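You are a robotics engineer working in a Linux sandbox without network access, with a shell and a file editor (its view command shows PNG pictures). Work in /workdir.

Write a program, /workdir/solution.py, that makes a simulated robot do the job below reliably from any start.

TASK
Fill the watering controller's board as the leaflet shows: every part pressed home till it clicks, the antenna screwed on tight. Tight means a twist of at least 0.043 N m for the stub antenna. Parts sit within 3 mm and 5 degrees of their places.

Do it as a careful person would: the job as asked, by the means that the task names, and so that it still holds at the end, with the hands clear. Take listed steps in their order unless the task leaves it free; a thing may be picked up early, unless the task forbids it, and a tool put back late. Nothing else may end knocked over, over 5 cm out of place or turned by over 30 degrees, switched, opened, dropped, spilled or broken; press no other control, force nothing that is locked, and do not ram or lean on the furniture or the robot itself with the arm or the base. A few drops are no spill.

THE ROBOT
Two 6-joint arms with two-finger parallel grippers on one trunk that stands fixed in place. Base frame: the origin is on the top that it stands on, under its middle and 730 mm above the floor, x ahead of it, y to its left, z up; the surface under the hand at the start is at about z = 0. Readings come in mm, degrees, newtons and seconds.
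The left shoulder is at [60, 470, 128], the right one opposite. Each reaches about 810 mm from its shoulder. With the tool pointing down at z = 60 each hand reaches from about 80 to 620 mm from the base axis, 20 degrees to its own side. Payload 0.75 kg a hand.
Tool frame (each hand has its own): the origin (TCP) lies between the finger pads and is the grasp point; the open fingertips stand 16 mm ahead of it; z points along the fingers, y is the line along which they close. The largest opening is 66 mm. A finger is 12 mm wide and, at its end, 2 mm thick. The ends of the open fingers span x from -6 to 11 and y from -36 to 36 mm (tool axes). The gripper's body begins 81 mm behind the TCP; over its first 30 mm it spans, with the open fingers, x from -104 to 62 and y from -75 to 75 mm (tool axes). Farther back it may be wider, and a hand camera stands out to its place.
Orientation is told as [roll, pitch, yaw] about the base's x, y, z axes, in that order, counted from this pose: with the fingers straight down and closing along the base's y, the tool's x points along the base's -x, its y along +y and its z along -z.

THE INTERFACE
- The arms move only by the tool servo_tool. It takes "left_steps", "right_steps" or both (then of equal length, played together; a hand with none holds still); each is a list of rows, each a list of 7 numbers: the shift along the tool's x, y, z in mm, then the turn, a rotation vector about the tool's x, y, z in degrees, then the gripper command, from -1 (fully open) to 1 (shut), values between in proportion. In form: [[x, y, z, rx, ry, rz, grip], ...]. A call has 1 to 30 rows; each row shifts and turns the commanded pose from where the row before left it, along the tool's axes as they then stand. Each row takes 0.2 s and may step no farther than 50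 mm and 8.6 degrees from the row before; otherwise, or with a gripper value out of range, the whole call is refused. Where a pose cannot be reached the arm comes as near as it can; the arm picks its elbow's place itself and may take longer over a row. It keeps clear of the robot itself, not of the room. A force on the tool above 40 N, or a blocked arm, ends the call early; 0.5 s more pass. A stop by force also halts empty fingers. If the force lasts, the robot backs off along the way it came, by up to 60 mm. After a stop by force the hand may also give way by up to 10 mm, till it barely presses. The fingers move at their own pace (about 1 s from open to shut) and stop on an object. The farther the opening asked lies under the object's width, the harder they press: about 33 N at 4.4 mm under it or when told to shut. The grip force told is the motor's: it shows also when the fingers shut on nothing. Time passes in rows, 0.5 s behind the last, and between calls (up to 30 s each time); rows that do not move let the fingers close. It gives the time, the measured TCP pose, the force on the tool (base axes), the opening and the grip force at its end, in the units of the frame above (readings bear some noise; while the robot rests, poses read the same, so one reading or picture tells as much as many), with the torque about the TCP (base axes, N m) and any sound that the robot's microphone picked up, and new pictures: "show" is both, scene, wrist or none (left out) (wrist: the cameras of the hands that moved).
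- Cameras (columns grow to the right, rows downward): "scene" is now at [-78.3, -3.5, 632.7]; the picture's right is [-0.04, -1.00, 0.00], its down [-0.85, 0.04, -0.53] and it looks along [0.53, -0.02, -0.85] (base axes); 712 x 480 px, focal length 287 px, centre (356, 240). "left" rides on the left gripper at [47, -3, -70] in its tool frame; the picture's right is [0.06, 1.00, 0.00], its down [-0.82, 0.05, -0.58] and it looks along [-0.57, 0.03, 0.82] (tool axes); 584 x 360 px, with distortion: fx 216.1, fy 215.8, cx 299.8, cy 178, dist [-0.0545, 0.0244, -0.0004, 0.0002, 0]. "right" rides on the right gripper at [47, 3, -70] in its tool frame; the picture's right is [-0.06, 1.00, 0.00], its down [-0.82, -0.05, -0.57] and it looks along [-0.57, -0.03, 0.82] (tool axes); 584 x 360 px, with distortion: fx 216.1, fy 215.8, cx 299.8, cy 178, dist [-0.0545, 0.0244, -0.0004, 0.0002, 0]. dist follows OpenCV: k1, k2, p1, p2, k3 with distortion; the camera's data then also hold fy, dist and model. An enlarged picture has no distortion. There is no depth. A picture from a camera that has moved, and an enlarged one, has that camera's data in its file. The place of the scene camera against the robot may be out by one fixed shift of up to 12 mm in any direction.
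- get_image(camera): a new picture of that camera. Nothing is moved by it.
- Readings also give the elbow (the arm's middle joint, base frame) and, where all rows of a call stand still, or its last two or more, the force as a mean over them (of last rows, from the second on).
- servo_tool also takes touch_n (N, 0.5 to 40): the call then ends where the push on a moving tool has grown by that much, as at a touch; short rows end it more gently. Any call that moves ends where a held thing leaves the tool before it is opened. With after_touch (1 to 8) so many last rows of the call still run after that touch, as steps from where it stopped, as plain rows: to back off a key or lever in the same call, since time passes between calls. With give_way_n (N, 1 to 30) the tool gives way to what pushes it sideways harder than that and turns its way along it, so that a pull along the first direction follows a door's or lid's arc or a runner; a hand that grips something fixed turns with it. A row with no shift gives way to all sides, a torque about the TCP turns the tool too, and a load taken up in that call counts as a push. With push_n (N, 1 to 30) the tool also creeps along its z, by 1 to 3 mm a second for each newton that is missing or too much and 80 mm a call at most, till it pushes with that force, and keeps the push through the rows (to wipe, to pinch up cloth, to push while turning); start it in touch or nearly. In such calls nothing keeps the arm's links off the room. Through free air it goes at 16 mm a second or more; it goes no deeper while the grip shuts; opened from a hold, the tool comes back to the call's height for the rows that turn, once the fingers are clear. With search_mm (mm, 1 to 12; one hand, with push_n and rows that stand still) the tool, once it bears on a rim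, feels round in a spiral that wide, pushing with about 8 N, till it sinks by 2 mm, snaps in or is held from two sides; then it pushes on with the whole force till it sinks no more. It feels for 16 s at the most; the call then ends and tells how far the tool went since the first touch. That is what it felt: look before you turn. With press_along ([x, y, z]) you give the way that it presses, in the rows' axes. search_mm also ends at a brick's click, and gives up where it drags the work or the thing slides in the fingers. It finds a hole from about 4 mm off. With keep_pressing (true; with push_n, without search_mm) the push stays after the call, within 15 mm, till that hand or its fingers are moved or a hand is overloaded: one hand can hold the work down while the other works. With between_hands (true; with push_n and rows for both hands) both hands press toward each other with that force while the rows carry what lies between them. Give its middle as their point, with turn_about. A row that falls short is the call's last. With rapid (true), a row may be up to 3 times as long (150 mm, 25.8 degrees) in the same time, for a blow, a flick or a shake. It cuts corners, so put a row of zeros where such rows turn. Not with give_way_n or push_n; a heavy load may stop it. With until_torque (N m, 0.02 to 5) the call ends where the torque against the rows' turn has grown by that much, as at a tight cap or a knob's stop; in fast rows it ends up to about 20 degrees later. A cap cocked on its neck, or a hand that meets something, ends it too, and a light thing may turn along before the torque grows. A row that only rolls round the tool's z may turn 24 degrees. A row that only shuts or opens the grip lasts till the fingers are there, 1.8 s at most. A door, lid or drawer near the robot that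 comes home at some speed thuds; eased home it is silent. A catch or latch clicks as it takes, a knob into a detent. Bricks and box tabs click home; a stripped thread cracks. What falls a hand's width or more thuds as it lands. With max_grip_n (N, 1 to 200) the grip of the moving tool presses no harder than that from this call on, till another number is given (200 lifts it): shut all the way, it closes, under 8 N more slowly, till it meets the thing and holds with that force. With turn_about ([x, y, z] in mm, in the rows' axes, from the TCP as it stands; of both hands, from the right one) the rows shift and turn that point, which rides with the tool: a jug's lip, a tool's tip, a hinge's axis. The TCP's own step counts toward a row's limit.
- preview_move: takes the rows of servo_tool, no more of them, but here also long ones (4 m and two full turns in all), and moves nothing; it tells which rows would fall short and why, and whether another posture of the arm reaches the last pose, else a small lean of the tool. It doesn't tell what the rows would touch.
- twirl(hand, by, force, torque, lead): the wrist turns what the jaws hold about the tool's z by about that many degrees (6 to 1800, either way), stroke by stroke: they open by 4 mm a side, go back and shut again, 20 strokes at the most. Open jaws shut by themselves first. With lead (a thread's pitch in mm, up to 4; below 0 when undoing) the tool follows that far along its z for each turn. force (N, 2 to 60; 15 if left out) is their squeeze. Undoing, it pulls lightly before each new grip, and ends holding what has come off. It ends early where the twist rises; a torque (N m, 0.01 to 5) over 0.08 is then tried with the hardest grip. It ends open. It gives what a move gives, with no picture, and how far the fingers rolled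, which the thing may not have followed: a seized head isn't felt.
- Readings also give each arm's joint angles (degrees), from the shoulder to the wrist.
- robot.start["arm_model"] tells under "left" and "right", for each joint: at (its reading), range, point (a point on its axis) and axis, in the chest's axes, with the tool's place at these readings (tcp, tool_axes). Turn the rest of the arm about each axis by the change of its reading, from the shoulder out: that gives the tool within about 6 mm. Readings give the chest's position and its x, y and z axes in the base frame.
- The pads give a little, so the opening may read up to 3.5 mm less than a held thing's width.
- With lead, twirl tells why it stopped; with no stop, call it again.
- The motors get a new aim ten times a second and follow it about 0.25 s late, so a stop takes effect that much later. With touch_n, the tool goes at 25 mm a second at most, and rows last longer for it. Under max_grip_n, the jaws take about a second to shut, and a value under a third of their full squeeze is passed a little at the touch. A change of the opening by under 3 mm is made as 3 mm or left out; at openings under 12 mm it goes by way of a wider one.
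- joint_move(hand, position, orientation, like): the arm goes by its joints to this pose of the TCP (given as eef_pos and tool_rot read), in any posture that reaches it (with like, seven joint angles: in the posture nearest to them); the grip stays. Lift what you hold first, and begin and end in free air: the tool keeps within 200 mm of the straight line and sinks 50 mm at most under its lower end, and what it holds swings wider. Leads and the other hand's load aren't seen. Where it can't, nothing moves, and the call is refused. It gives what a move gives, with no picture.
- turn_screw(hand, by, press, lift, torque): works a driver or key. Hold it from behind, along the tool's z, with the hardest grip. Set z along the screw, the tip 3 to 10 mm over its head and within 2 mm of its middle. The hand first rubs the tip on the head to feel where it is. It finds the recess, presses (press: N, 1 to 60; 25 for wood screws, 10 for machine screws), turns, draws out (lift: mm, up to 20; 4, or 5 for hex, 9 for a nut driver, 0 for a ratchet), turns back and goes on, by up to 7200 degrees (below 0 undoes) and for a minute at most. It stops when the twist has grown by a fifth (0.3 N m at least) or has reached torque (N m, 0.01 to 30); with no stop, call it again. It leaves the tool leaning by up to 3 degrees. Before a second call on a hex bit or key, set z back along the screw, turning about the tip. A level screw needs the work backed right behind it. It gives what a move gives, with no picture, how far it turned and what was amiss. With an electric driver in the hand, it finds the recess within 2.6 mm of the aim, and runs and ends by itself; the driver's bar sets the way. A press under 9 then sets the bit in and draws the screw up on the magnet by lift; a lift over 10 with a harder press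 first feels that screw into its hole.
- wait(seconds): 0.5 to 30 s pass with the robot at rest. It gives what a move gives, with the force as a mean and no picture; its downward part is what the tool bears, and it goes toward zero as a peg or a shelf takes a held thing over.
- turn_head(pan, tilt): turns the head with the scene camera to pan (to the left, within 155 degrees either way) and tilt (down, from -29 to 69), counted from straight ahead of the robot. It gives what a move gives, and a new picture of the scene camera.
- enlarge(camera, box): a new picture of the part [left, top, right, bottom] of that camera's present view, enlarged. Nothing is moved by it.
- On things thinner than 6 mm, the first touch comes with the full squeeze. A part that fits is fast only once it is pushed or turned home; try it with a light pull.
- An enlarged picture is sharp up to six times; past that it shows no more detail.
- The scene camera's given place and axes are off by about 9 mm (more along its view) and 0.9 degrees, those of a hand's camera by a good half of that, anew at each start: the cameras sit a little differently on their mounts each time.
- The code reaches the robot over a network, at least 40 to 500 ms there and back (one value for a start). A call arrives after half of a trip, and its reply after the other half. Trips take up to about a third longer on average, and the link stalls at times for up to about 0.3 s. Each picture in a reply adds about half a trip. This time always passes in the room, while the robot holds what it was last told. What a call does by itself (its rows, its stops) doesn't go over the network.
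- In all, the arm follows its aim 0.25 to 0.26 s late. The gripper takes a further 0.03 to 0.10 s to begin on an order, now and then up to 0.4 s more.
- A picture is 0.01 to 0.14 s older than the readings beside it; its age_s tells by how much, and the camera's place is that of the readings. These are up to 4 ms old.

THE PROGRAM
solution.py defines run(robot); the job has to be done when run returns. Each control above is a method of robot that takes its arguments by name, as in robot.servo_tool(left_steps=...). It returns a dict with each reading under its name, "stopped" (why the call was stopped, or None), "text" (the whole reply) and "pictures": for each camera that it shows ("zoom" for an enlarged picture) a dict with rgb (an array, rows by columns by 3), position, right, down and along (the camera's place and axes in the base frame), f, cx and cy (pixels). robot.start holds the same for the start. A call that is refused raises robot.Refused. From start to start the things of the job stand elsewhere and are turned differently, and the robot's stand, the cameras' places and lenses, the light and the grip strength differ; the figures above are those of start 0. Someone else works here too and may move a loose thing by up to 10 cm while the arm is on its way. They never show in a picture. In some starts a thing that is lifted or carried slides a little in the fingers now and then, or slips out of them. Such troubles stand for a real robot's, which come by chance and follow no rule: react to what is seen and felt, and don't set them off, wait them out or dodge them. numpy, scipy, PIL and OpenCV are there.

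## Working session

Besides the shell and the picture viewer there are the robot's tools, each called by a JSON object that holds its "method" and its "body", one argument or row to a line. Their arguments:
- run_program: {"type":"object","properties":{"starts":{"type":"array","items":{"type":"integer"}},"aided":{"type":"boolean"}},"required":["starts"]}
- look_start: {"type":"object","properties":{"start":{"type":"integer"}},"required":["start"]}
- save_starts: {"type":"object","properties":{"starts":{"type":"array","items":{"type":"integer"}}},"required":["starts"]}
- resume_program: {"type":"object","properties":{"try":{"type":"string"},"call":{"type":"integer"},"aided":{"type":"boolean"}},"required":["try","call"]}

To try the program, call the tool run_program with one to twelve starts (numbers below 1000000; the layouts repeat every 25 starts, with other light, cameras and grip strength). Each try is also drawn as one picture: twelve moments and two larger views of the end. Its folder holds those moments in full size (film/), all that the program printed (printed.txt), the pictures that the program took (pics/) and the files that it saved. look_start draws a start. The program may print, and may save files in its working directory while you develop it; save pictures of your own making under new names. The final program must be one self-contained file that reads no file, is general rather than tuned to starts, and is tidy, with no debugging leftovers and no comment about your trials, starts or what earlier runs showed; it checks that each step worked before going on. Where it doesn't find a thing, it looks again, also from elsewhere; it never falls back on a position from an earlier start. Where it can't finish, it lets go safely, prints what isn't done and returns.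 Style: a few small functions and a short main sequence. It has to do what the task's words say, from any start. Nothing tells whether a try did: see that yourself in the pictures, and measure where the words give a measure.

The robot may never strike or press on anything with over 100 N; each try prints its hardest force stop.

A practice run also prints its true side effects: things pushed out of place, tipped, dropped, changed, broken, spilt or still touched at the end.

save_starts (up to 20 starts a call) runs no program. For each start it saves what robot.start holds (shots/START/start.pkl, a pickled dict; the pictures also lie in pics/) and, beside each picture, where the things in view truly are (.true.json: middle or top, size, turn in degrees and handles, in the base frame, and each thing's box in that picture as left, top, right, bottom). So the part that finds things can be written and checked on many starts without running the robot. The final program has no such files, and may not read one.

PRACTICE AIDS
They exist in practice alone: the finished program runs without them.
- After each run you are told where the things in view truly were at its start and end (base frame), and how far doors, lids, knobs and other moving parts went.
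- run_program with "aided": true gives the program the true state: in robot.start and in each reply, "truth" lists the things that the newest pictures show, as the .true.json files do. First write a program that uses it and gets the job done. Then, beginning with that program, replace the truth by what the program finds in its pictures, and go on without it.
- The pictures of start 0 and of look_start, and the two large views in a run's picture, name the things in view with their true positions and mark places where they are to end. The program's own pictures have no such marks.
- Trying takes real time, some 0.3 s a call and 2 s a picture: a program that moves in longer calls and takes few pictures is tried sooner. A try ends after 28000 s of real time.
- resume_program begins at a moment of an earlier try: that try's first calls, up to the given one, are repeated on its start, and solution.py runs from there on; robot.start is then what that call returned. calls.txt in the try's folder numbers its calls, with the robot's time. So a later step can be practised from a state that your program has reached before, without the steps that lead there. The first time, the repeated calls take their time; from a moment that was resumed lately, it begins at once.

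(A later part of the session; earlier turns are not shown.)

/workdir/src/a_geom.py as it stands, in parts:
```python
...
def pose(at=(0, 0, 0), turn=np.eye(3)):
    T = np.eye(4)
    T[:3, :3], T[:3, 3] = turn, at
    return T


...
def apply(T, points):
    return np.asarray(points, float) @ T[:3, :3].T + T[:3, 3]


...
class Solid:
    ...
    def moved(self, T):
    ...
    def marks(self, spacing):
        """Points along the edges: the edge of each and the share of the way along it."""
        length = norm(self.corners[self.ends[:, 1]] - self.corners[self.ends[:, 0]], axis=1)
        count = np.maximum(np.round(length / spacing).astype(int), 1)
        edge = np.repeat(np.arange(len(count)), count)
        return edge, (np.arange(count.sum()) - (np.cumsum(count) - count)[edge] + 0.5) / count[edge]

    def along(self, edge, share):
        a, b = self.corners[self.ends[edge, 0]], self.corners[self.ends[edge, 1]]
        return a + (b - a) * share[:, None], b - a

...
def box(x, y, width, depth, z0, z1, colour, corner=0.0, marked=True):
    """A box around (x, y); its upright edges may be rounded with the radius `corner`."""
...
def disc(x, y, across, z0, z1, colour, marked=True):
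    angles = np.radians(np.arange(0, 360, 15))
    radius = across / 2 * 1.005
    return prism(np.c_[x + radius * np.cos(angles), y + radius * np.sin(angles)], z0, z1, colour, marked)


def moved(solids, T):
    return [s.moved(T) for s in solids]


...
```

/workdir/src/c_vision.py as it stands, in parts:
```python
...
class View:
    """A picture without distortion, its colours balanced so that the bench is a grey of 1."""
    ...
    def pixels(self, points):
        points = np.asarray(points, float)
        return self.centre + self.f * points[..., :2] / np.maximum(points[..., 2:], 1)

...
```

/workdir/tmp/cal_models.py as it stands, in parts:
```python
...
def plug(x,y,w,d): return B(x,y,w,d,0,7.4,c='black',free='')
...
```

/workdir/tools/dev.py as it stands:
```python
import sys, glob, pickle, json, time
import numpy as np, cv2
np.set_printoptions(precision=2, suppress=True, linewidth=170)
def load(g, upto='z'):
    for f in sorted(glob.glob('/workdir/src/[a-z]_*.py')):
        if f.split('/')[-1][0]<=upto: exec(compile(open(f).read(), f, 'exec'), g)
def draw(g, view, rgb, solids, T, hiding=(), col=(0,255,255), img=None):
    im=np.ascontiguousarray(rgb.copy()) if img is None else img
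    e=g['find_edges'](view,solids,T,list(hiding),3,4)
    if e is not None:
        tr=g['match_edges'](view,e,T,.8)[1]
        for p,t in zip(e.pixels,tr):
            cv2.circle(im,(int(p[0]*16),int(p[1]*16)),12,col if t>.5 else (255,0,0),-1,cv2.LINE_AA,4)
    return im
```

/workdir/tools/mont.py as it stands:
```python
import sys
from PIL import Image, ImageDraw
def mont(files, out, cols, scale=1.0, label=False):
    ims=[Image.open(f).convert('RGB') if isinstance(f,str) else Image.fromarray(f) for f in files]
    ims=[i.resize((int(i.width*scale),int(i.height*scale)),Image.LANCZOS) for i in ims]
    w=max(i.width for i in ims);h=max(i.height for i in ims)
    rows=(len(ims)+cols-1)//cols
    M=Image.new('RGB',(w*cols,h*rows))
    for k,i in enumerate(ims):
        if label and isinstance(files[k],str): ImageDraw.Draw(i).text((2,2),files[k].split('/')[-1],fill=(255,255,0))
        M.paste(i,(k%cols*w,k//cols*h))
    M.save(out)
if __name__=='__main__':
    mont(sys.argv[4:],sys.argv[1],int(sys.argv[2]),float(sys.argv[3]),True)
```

View /workdir/tmp/a.png

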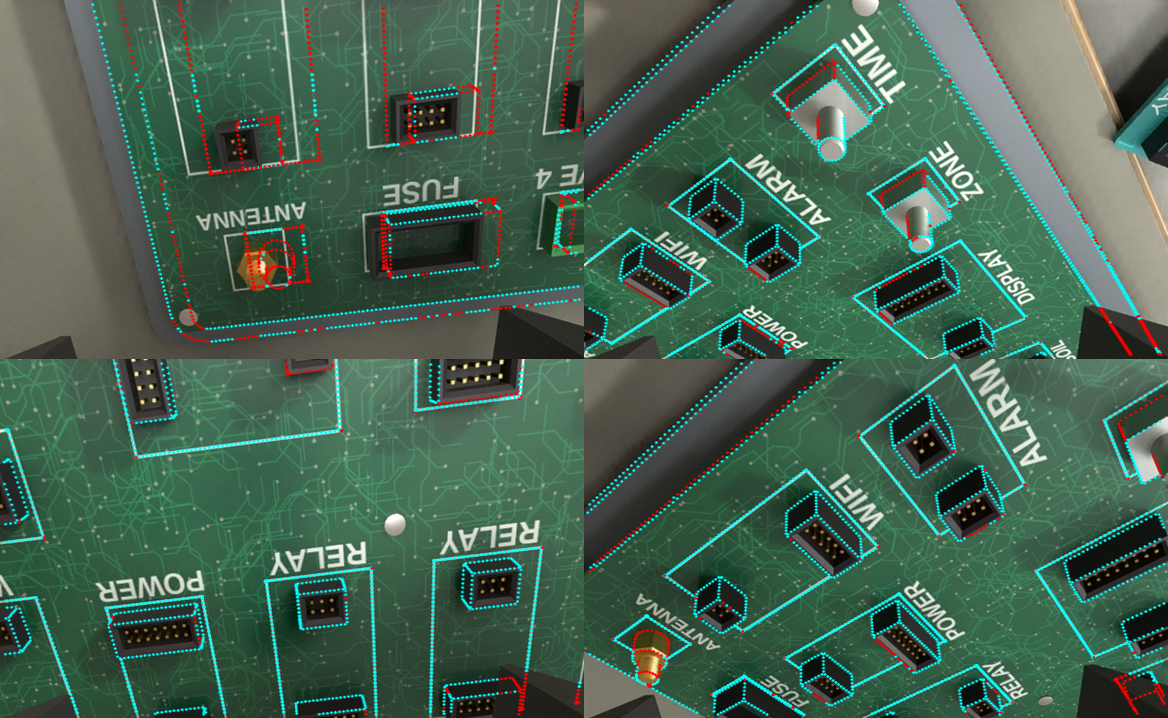

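```bash
cd /workdir
cat > src/b_shapes.py <<'EOF'


# ---------------------------------------------------------------- the kit

# Tinted surfaces: hue, least strength, spread of hue. Grey ones: range of light, most tinge.
HUES = {'red': (24, 0.5, 18), 'blue': (-98, 0.45, 25), 'green': (165, 0.4, 22), 'purple': (-65, 0.3, 22),
        'yellow': (79, 0.5, 14), 'teal': (-149, 0.45, 18), 'orange': (54, 0.65, 13), 'pink': (-2, 0.3, 20),
        'board': (180, 0.25, 30), 'brass': (65, 0.4, 20)}
GREYS = {'black': (-9, -0.55, 0.55), 'dark': (-9, -0.2, 0.45), 'light': (-0.3, 9, 0.3), 'bright': (0.1, 9, 0.35),
         'grey': (-9, 9, 0.35), 'screen': (-9, 0, 9), 'any': (-9, 9, 9)}

PLUG = 8.0  # height of a plug, which is also how deep it goes home
DECK = 9.6  # top of a module's circuit board


@dataclass
class Kind:
    """A kind of part. Its frame has z up from the plug's tip, and is the board's once seated."""
    solids: list
    handle: Solid
    seats: list
    outline: tuple
    sockets: list
    colour: str
    depth: float = PLUG
    round: bool = False

    def __post_init__(self):
        self.corners = np.vstack([s.corners for s in self.solids])
        self.middle = (self.corners.min(0) + self.corners.max(0)) / 2
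        self.radius = norm(self.corners - self.middle, axis=1).max()
        self.skin = np.vstack([s.along(*s.marks(3.0))[0] for s in self.solids] + [self.corners])


def module(size, colour, pins, seats, handle, *others):
    """A circuit board with a plug under each end; `pins` counts their columns, near end first."""
    plugs, sockets = [], []
    for side, count in zip((-1, 1), pins):
        offset, length = side * (max(size) / 2 - 5.5), count * 2.54 + 0.3
        x, y, w, d = (0, offset, length, 5.1) if size[1] > size[0] else (offset, 0, 5.1, length)
        plugs.append(box(x, y, w, d, 0, PLUG, 'black'))
        sockets.append(box(x, y, w + 4.2, d + 4.2, 0, 8.2, 'black'))
    solids = [box(0, 0, *size, PLUG, DECK, colour, 1.5), handle, *others, *plugs]
    return Kind(solids, handle, seats, np.add(size, 1.6), sockets, colour)


def block(body, plug, colour, socket, seats, outline, *others):
    handle = box(0, 0, *body, plug[2], 21, colour, 1.0)
    return Kind([handle, box(0, 0, *plug[:2], 0, plug[2], colour), *others], handle, seats, outline,
                [box(0, 0, plug[0] + 4.3, plug[1] + 4.3, 0, plug[2] + 0.2, socket)], colour, plug[2])


def label(x, y, width, depth):
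    return box(x, y, width, depth, DECK, DECK + 0.02, 'any', marked=False)


def lid(x, y, width, depth, top):
    return box(x, y, width, depth, top - 0.05, top + 0.02, 'bright', 1.2, marked=False)


COLUMNS = (-112, -68, -24, 20)
KNOB, WHIP = disc(0, 0, 20, 0, 16, 'grey'), disc(0, 0, 8, 24, 58, 'black')
KINDS = {
    'terminal block': block((20, 12), (18, 9, 8), 'green', 'green', [(x, 72) for x in COLUMNS], (23.6, 14.6),
                            *(box(x, -6, 3.5, 0.1, 10.6, 14.5, 'dark') for x in (-6, 0, 6))),
    'fuse': block((26, 12), (24, 10, 9), 'pink', 'black', [(64, 72)], (29.6, 15.6)),
    'relay': module((26, 46), 'red', (3, 6), [(x, 26) for x in COLUMNS],
                    box(0, 2, 15.5, 19, DECK, 23.6, 'blue'), label(0, -19, 19, 5)),
    'wireless board': module((26, 48), 'dark', (5, 2), [(108, 24)],
                             box(0, 2, 16, 22, DECK, 17.6, 'grey', 1.2), lid(0, 2, 16, 22, 17.6),
                             label(0, -20, 14, 5)),
    'power module': module((24, 42), 'yellow', (7, 4), [(64, 26)], box(0, 1, 16, 16, DECK, 22.6, 'black'),
                           disc(-5, 15, 7, DECK, 19.4, 'blue'), disc(5, 15, 7, DECK, 19.4, 'blue')),
    'soil board': module((22, 34), 'light', (2, 5), [(-17, -50)], box(0, 6, 10, 10, DECK, 18.6, 'blue'),
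                         box(0, -5.4, 5, 5, DECK, 10.8, 'black')),
    'clock board': module((26, 38), 'blue', (5, 3), [(-60, -50)], disc(0, 4, 23, DECK, 15.1, 'black'),
                          disc(0, 4, 20, 15.1, 17.5, 'any'), label(0, -15, 21, 5)),
    'main controller': module((34, 60), 'purple', (7, 10), [(-108, -46)],
                              box(0, 4, 20, 22, DECK, 17.6, 'grey', 1.2), lid(0, 4, 20, 22, 17.6),
                              box(0, 25, 9, 7.5, DECK, 12.8, 'grey', 1.2)),
    'alarm': module((32, 22), 'orange', (3, 2), [(104, -27)], disc(0, 2.5, 14.9, DECK, 18.4, 'dark'),
                    label(0, -7.5, 20, 4)),
    'display': module((46, 38), 'teal', (5, 9), [(36, -50)], box(0, 2, 40, 28, DECK, 16.6, 'dark'),
                      box(0, 2, 35, 23, 16.6, 16.7, 'screen')),
    'knob': Kind([KNOB], KNOB, [(82, -68), (118, -68)], (17.6, 17.6),
                 [box(0, 0, 13, 13, 0, 6.5, 'light'), disc(0, 0, 5.8, 6.5, 16.7, 'light')], 'grey', round=True),
    'antenna': Kind([disc(0, 0, 12, 0, 10, 'brass'), disc(0, 0, 10, 10, 24, 'black'), WHIP], WHIP, [(108, 73)],
                    (15.6, 15.6), [disc(0, 0, 9.4, 0, 7, 'brass', False), disc(0, 0, 6.3, 7, 14, 'brass', False)],
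                    'black', round=True),
}


def board_solids():
    """The empty carrier board; its frame lies on the green face, x right and y away from the robot."""
    solids = [box(0, 0, 270, 184, -1.6, 0, 'board', 4), box(0, 0, 286, 200, -11.6, -7.6, 'any', 10, False)]
    for kind in KINDS.values():
        w, d = kind.outline
        for x, y in kind.seats:
            solids += moved(kind.sockets, pose((x, y, 0)))
            for side in (-1, 1):
                solids += [box(x + side * w / 2, y, 0.02, d, 0, 0.01, 'line'),
                           box(x, y + side * d / 2, w, 0.02, 0, 0.01, 'line')]
    return solids


BOARD = board_solids()
EOF
cat > solution.py <<'EOF'
import numpy as np, time, pickle
from scipy.spatial.transform import Rotation as Rot
R0=np.diag([-1.,1,-1])
def proj(c, p):
    d=np.array(p)-c['position']
    return np.array([c['cx']+c['f']*d@c['right']/(d@c['along']), c['cy']+c['f']*d@c['down']/(d@c['along'])])
def run(robot):
    out=[]; st={}
    def keep(r): st['r']={k:v for k,v in r.items() if k not in('pictures','text')}; return r
    def rec(tag,r,h=None):
        out.append(dict(tag=tag,hand=h,pic=list(r['pictures'].values())[0],read=st['r'],cmd=st.get('cmd')))
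    def jm(h,p,R):
        st['cmd']=(p,R@R0)
        return keep(robot.joint_move(hand=h,position=list(map(float,p)),orientation=Rot.from_matrix(R).as_euler('xyz',degrees=True).tolist()))
    park={'left':[250,520,330],'right':[250,-520,330]}
    for h in park: jm(h,park[h],np.eye(3))
    r=keep(robot.turn_head(pan=0,tilt=58)); truth=r['truth']; c=r['pictures']['scene']; rec('scene',r)
    board=[t for t in truth if t['name']=='carrier board'][0]['centre']
    w=712*c['f']/1150; hh=w*480/712
    for x in (200,420):
        for y in (300,0,-300):
            u,v=proj(c,[x,y,15]); u=np.clip(u,w/2,712-w/2)
            rec('tile',robot.enlarge(camera='scene',box=[u-w/2,v-hh/2,u+w/2,v+hh/2]))
    for h in park:
        s=1 if h=='left' else -1
        jm(h,[330,s*300,150],np.eye(3))
        for g in (-1,-.4,.2,.6,1):
            keep(robot.servo_tool(**{h+'_steps':[[0,0,0,0,0,0,g]]*5}))
            rec('finger',robot.enlarge(camera=h,box=[154,70,446,250]),h)
        keep(robot.servo_tool(**{h+'_steps':[[0,0,0,0,0,0,-1]]*3}))
        rng=np.random.default_rng(1)
        n=0
        while n<22:
            p=np.array(board)+[rng.uniform(-60,70),rng.uniform(-90,90),0]
            yaw=rng.uniform(-180,180); lean=rng.normal(size=3)*[18,18,0]
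            R=Rot.from_rotvec(lean,degrees=True).as_matrix()@Rot.from_euler('z',yaw,degrees=True).as_matrix()
            if np.linalg.norm(lean)>40: continue
            pos=p-R@R0@[10,0,rng.uniform(75,130)]
            try: jm(h,pos,R)
            except robot.Refused: continue
            n+=1
            rec('board',robot.enlarge(camera=h,box=[130,0,470,210]),h)
        jm(h,park[h],np.eye(3))
    r=keep(robot.turn_head(pan=0,tilt=35)); c=r['pictures']['scene']
    p=np.array([300,-60,380.]); ray=p-c['position']; ray[1]=0; ray/=np.linalg.norm(ray); z=np.array([0,-1.,0])
    if board[:2]==[329,-65]:
      for x,g in ((ray,-1),(np.cross(ray,z),-1),(-np.cross(ray,z),-1),(ray,1)):
        R=np.c_[x,np.cross(z,x),z]@R0
        try: jm('left',p,R)
        except robot.Refused as e: print(e); continue
        keep(robot.servo_tool(left_steps=[[0,0,0,0,0,0,g]]*5))
        u,v=proj(c,p-z*80); rec('body',robot.enlarge(camera='scene',box=[u-119,v-80,u+119,v+80]),'left')
    pickle.dump(dict(out=out,truth=truth,model=robot.start['arm_model'],start={k:v for k,v in robot.start.items() if k!='pictures'}),open('data.pkl','wb'))
EOF
```

```text
(no output)
```

{"method": "run_program", "body": {
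  "starts": [0,2,4,8],
  "aided": true
}}

```text
start 0: the program ran to its end; ended at 194 s after 154 calls; force stops 0; side effects: none; picture: runs/008_start0/film.png
truly, at the start (base frame, mm): carrier board middle [329.0, -65.0, 26.0], turned -90.0 degrees; valve relay middle [353.0, 127.0, 23.0], turned -95.0 degrees; terminal block middle [470.0, 158.0, 17.0], turned 10.0 degrees; valve relay middle [162.0, 316.0, 12.0], turned 6.0 degrees; terminal block middle [458.0, -22.0, 17.0], turned -71.0 degrees; valve relay middle [353.0, 274.0, 23.0], turned -70.0 degrees; terminal block middle [465.0, -76.0, 17.0], turned 29.0 degrees; valve relay middle [509.0, -161.0, 23.0], turned -171.0 degrees; terminal block middle [500.0, -86.0, 17.0], turned 178.0 degrees; power module middle [334.0, -260.0, 23.0], turned -88.0 degrees; wireless board middle [199.0, -341.0, 15.0], turned 49.0 degrees; main controller middle [268.0, 130.0, 20.0], turned -89.0 degrees; timer board middle [188.0, 161.0, 10.0], turned -158.0 degrees; soil sensor board middle [316.0, 196.0, 21.0], turned 29.0 degrees; display module middle [184.0, -115.0, 9.0], turned 28.0 degrees; alarm buzzer middle [280.0, -312.0, 21.0], turned 159.0 degrees
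truly, at the end (base frame, mm): carrier board middle [329.0, -65.0, 26.0], turned -90.0 degrees; valve relay middle [353.0, 127.0, 23.0], turned -95.0 degrees; terminal block middle [470.0, 158.0, 17.0], turned 10.0 degrees; valve relay middle [162.0, 316.0, 12.0], turned 6.0 degrees; terminal block middle [458.0, -22.0, 17.0], turned -71.0 degrees; valve relay middle [353.0, 274.0, 23.0], turned -70.0 degrees; terminal block middle [465.0, -76.0, 17.0], turned 29.0 degrees; valve relay middle [509.0, -161.0, 23.0], turned -171.0 degrees; terminal block middle [500.0, -86.0, 17.0], turned 178.0 degrees; power module middle [334.0, -260.0, 23.0], turned -88.0 degrees; wireless board middle [199.0, -341.0, 15.0], turned 49.0 degrees; main controller middle [268.0, 130.0, 20.0], turned -89.0 degrees; timer board middle [188.0, 161.0, 10.0], turned -158.0 degrees; soil sensor board middle [316.0, 196.0, 21.0], turned 29.0 degrees; display module middle [184.0, -115.0, 9.0], turned 28.0 degrees; alarm buzzer middle [280.0, -312.0, 21.0], turned 159.0 degrees

start 2: the program ran to its end; ended at 150 s after 146 calls; force stops 0; side effects: none; picture: runs/008_start2/film.png
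truly, at the start (base frame, mm): carrier board middle [328.0, 35.0, 26.0], turned -90.0 degrees; valve relay middle [336.0, 244.0, 23.0], turned -31.0 degrees; terminal block middle [492.0, 27.0, 17.0], turned -118.0 degrees; valve relay middle [164.0, 362.0, 12.0], turned -152.0 degrees; terminal block middle [448.0, -15.0, 17.0], turned 88.0 degrees; valve relay middle [241.0, 319.0, 23.0], turned -8.0 degrees; terminal block middle [380.0, -170.0, 17.0], turned -1.0 degrees; valve relay middle [432.0, 227.0, 23.0], turned -87.0 degrees; terminal block middle [491.0, 217.0, 17.0], turned -73.0 degrees; power module middle [472.0, -122.0, 23.0], turned -165.0 degrees; wireless board middle [263.0, -287.0, 20.0], turned -165.0 degrees; main controller middle [179.0, 118.0, 10.0], turned -37.0 degrees; timer board middle [276.0, 422.0, 20.0], turned -5.0 degrees; soil sensor board middle [233.0, 258.0, 21.0], turned -116.0 degrees; display module middle [173.0, -157.0, 8.0], turned -151.0 degrees; alarm buzzer middle [164.0, -65.0, 10.0], turned -64.0 degrees
truly, at the end (base frame, mm): carrier board middle [328.0, 35.0, 26.0], turned -90.0 degrees; valve relay middle [336.0, 244.0, 23.0], turned -31.0 degrees; terminal block middle [492.0, 27.0, 17.0], turned -118.0 degrees; valve relay middle [164.0, 362.0, 12.0], turned -152.0 degrees; terminal block middle [448.0, -15.0, 17.0], turned 88.0 degrees; valve relay middle [241.0, 319.0, 23.0], turned -8.0 degrees; terminal block middle [380.0, -170.0, 17.0], turned -1.0 degrees; valve relay middle [432.0, 227.0, 23.0], turned -87.0 degrees; terminal block middle [491.0, 217.0, 17.0], turned -73.0 degrees; power module middle [472.0, -122.0, 23.0], turned -165.0 degrees; wireless board middle [263.0, -287.0, 20.0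], turned -165.0 degrees; main controller middle [179.0, 118.0, 10.0], turned -37.0 degrees; timer board middle [276.0, 422.0, 20.0], turned -5.0 degrees; soil sensor board middle [233.0, 258.0, 21.0], turned -116.0 degrees; display module middle [173.0, -157.0, 8.0], turned -151.0 degrees; alarm buzzer middle [164.0, -65.0, 10.0], turned -64.0 degrees

start 4: the program ran to its end; ended at 204 s after 135 calls; force stops 0; side effects: none; picture: runs/008_start4/film.png
truly, at the start (base frame, mm): carrier board middle [279.0, -15.0, 26.0], turned -90.0 degrees; valve relay middle [456.0, 137.0, 23.0], turned 174.0 degrees; terminal block middle [446.0, -27.0, 17.0], turned -170.0 degrees; valve relay middle [218.0, 211.0, 23.0], turned 135.0 degrees; terminal block middle [468.0, 17.0, 17.0], turned 178.0 degrees; valve relay middle [135.0, 252.0, 12.0], turned 17.0 degrees; terminal block middle [424.0, 16.0, 17.0], turned -130.0 degrees; valve relay middle [401.0, 170.0, 23.0], turned 154.0 degrees; terminal block middle [398.0, -232.0, 17.0], turned -19.0 degrees; power module middle [450.0, -116.0, 23.0], turned 147.0 degrees; wireless board middle [132.0, -304.0, 10.0], turned 78.0 degrees; main controller middle [121.0, 145.0, 9.0], turned -128.0 degrees; timer board middle [284.0, 372.0, 20.0], turned -28.0 degrees; soil sensor board middle [205.0, 342.0, 21.0], turned 170.0 degrees; display module middle [229.0, -241.0, 19.0], turned 82.0 degrees; alarm buzzer middle [288.0, -344.0, 21.0], turned -107.0 degrees
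truly, at the end (base frame, mm): carrier board middle [279.0, -15.0, 26.0], turned -90.0 degrees; valve relay middle [456.0, 137.0, 23.0], turned 174.0 degrees; terminal block middle [446.0, -27.0, 17.0], turned -170.0 degrees; valve relay middle [218.0, 211.0, 23.0], turned 135.0 degrees; terminal block middle [468.0, 17.0, 17.0], turned 178.0 degrees; valve relay middle [135.0, 252.0, 12.0], turned 17.0 degrees; terminal block middle [424.0, 16.0, 17.0], turned -130.0 degrees; valve relay middle [401.0, 170.0, 23.0], turned 154.0 degrees; terminal block middle [398.0, -232.0, 17.0], turned -19.0 degrees; power module middle [450.0, -116.0, 23.0], turned 147.0 degrees; wireless board middle [132.0, -304.0, 10.0], turned 78.0 degrees; main controller middle [121.0, 145.0, 9.0], turned -128.0 degrees; timer board middle [284.0, 372.0, 20.0], turned -28.0 degrees; soil sensor board middle [205.0, 342.0, 21.0], turned 170.0 degrees; display module middle [229.0, -241.0, 19.0], turned 82.0 degrees; alarm buzzer middle [288.0, -344.0, 21.0], turned -107.0 degrees

start 8: the program ran to its end; ended at 170 s after 135 calls; force stops 0; side effects: none; picture: runs/008_start8/film.png
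truly, at the start (base frame, mm): carrier board middle [278.0, -15.0, 26.0], turned -90.0 degrees; valve relay middle [393.0, 167.0, 23.0], turned 104.0 degrees; terminal block middle [407.0, -81.0, 17.0], turned 173.0 degrees; valve relay middle [155.0, 222.0, 18.0], turned 105.0 degrees; terminal block middle [466.0, -178.0, 17.0], turned 4.0 degrees; valve relay middle [295.0, 215.0, 23.0], turned -52.0 degrees; terminal block middle [401.0, 111.0, 17.0], turned 64.0 degrees; valve relay middle [456.0, 200.0, 23.0], turned 156.0 degrees; terminal block middle [436.0, -136.0, 17.0], turned -46.0 degrees; power module middle [284.0, -210.0, 23.0], turned -88.0 degrees; wireless board middle [301.0, -305.0, 20.0], turned 117.0 degrees; main controller middle [127.0, 96.0, 10.0], turned -70.0 degrees; timer board middle [299.0, 351.0, 20.0], turned 81.0 degrees; soil sensor board middle [122.0, 270.0, 10.0], turned 95.0 degrees; display module middle [135.0, 37.0, 9.0], turned 32.0 degrees; alarm buzzer middle [107.0, -178.0, 10.0], turned -16.0 degrees
truly, at the end (base frame, mm): carrier board middle [278.0, -15.0, 26.0], turned -90.0 degrees; valve relay middle [393.0, 167.0, 23.0], turned 104.0 degrees; terminal block middle [407.0, -81.0, 17.0], turned 173.0 degrees; terminal block middle [466.0, -178.0, 17.0], turned 4.0 degrees; valve relay middle [295.0, 215.0, 23.0], turned -52.0 degrees; terminal block middle [401.0, 111.0, 17.0], turned 64.0 degrees; valve relay middle [456.0, 200.0, 23.0], turned 156.0 degrees; terminal block middle [436.0, -136.0, 17.0], turned -46.0 degrees; power module middle [284.0, -210.0, 23.0], turned -88.0 degrees; wireless board middle [301.0, -305.0, 20.0], turned 117.0 degrees; timer board middle [299.0, 351.0, 20.0], turned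 81.0 degrees; encoder cap middle [407.0, -217.0, 19.0], turned -20.0 degrees; encoder cap middle [354.0, -403.0, 19.0], turned 83.0 degrees; stub antenna middle [364.0, -335.0, 46.0], turned -90.0 degrees; antenna holder middle [363.0, -335.0, 18.0], turned -90.0 degrees
```

```bash
cd /workdir; ls -la --time-style=full-iso runs/008*/data.pkl; python3 - <<'EOF'
import sys; sys.path.insert(0,'tools')
from dev import *
from mont import mont
load(globals())
D=pickle.load(open('runs/008_start0/data.pkl','rb'))['out']
ims=[]
for d in D:
    if d['tag']=='body':
        v=View(d['pic'],[128]*3); r=d['read']
        T=pose(r['left_eef_pos'],Rotation.from_euler('xyz',r['left_tool_rot'],degrees=True).as_matrix()@np.diag([-1,1,-1]))
        ct=inv(v.read)@T
        ax=0 if abs(ct[2,0])<abs(ct[2,1]) else 1
        zz,aa=np.meshgrid(np.arange(-170,30,.3),np.arange(-120,100,.3))
        P=np.zeros(zz.shape+(3,)); P[...,2]=zz; P[...,ax]=aa
        o=cv2.remap(d['pic']['rgb'],np.float32(v.pixels(apply(ct,P))),None,cv2.INTER_CUBIC)
        o=np.uint8(255*(o/255.)**.6)
        for z in range(-160,30,20): x=int((z+170)/.3); cv2.line(o,(x,0),(x,2000),(255,150,0),1); cv2.putText(o,str(z),(x+2,12),0,.45,(255,255,0))
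        for a in range(-120,100,20): y=int((a+120)/.3); cv2.line(o,(0,y),(2000,y),(255,150,0),1); cv2.putText(o,str(a),(2,y-2),0,.45,(255,255,0))
        ims.append(o); print('xy'[ax],inv(ct)[:3,3])
mont(ims,'tmp/a.png',2,1)
mont([d['pic']['rgb'] for d in D if d['tag']=='finger'][:5:2]+[d['pic']['rgb'] for d in D if d['tag']=='finger'][5:6],'tmp/b.png',2,1)
print([d['read'][d['hand']+'_finger_gap'] for d in D if d['tag']=='finger'])
EOF
```

```text
-rw-r--r-- 1 agent agent 45479893 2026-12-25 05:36:20.479626411 +0000 runs/008_start0/data.pkl
-rw-r--r-- 1 agent agent 41362735 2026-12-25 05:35:41.139624973 +0000 runs/008_start2/data.pkl
-rw-r--r-- 1 agent agent 41362738 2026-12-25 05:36:27.579626671 +0000 runs/008_start4/data.pkl
-rw-r--r-- 1 agent agent 41362739 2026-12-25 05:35:56.807625546 +0000 runs/008_start8/data.pkl
y [-464.34    4.04  -66.8 ]
x [  -3.56 -463.95  -67.3 ]
x [  4.29 463.91 -66.39]
y [-463.79    3.7   -65.3 ]
[66.0, 46.0, 26.0, 13.0, 0.0, 66.0, 46.0, 26.0, 13.0, 0.0]
```

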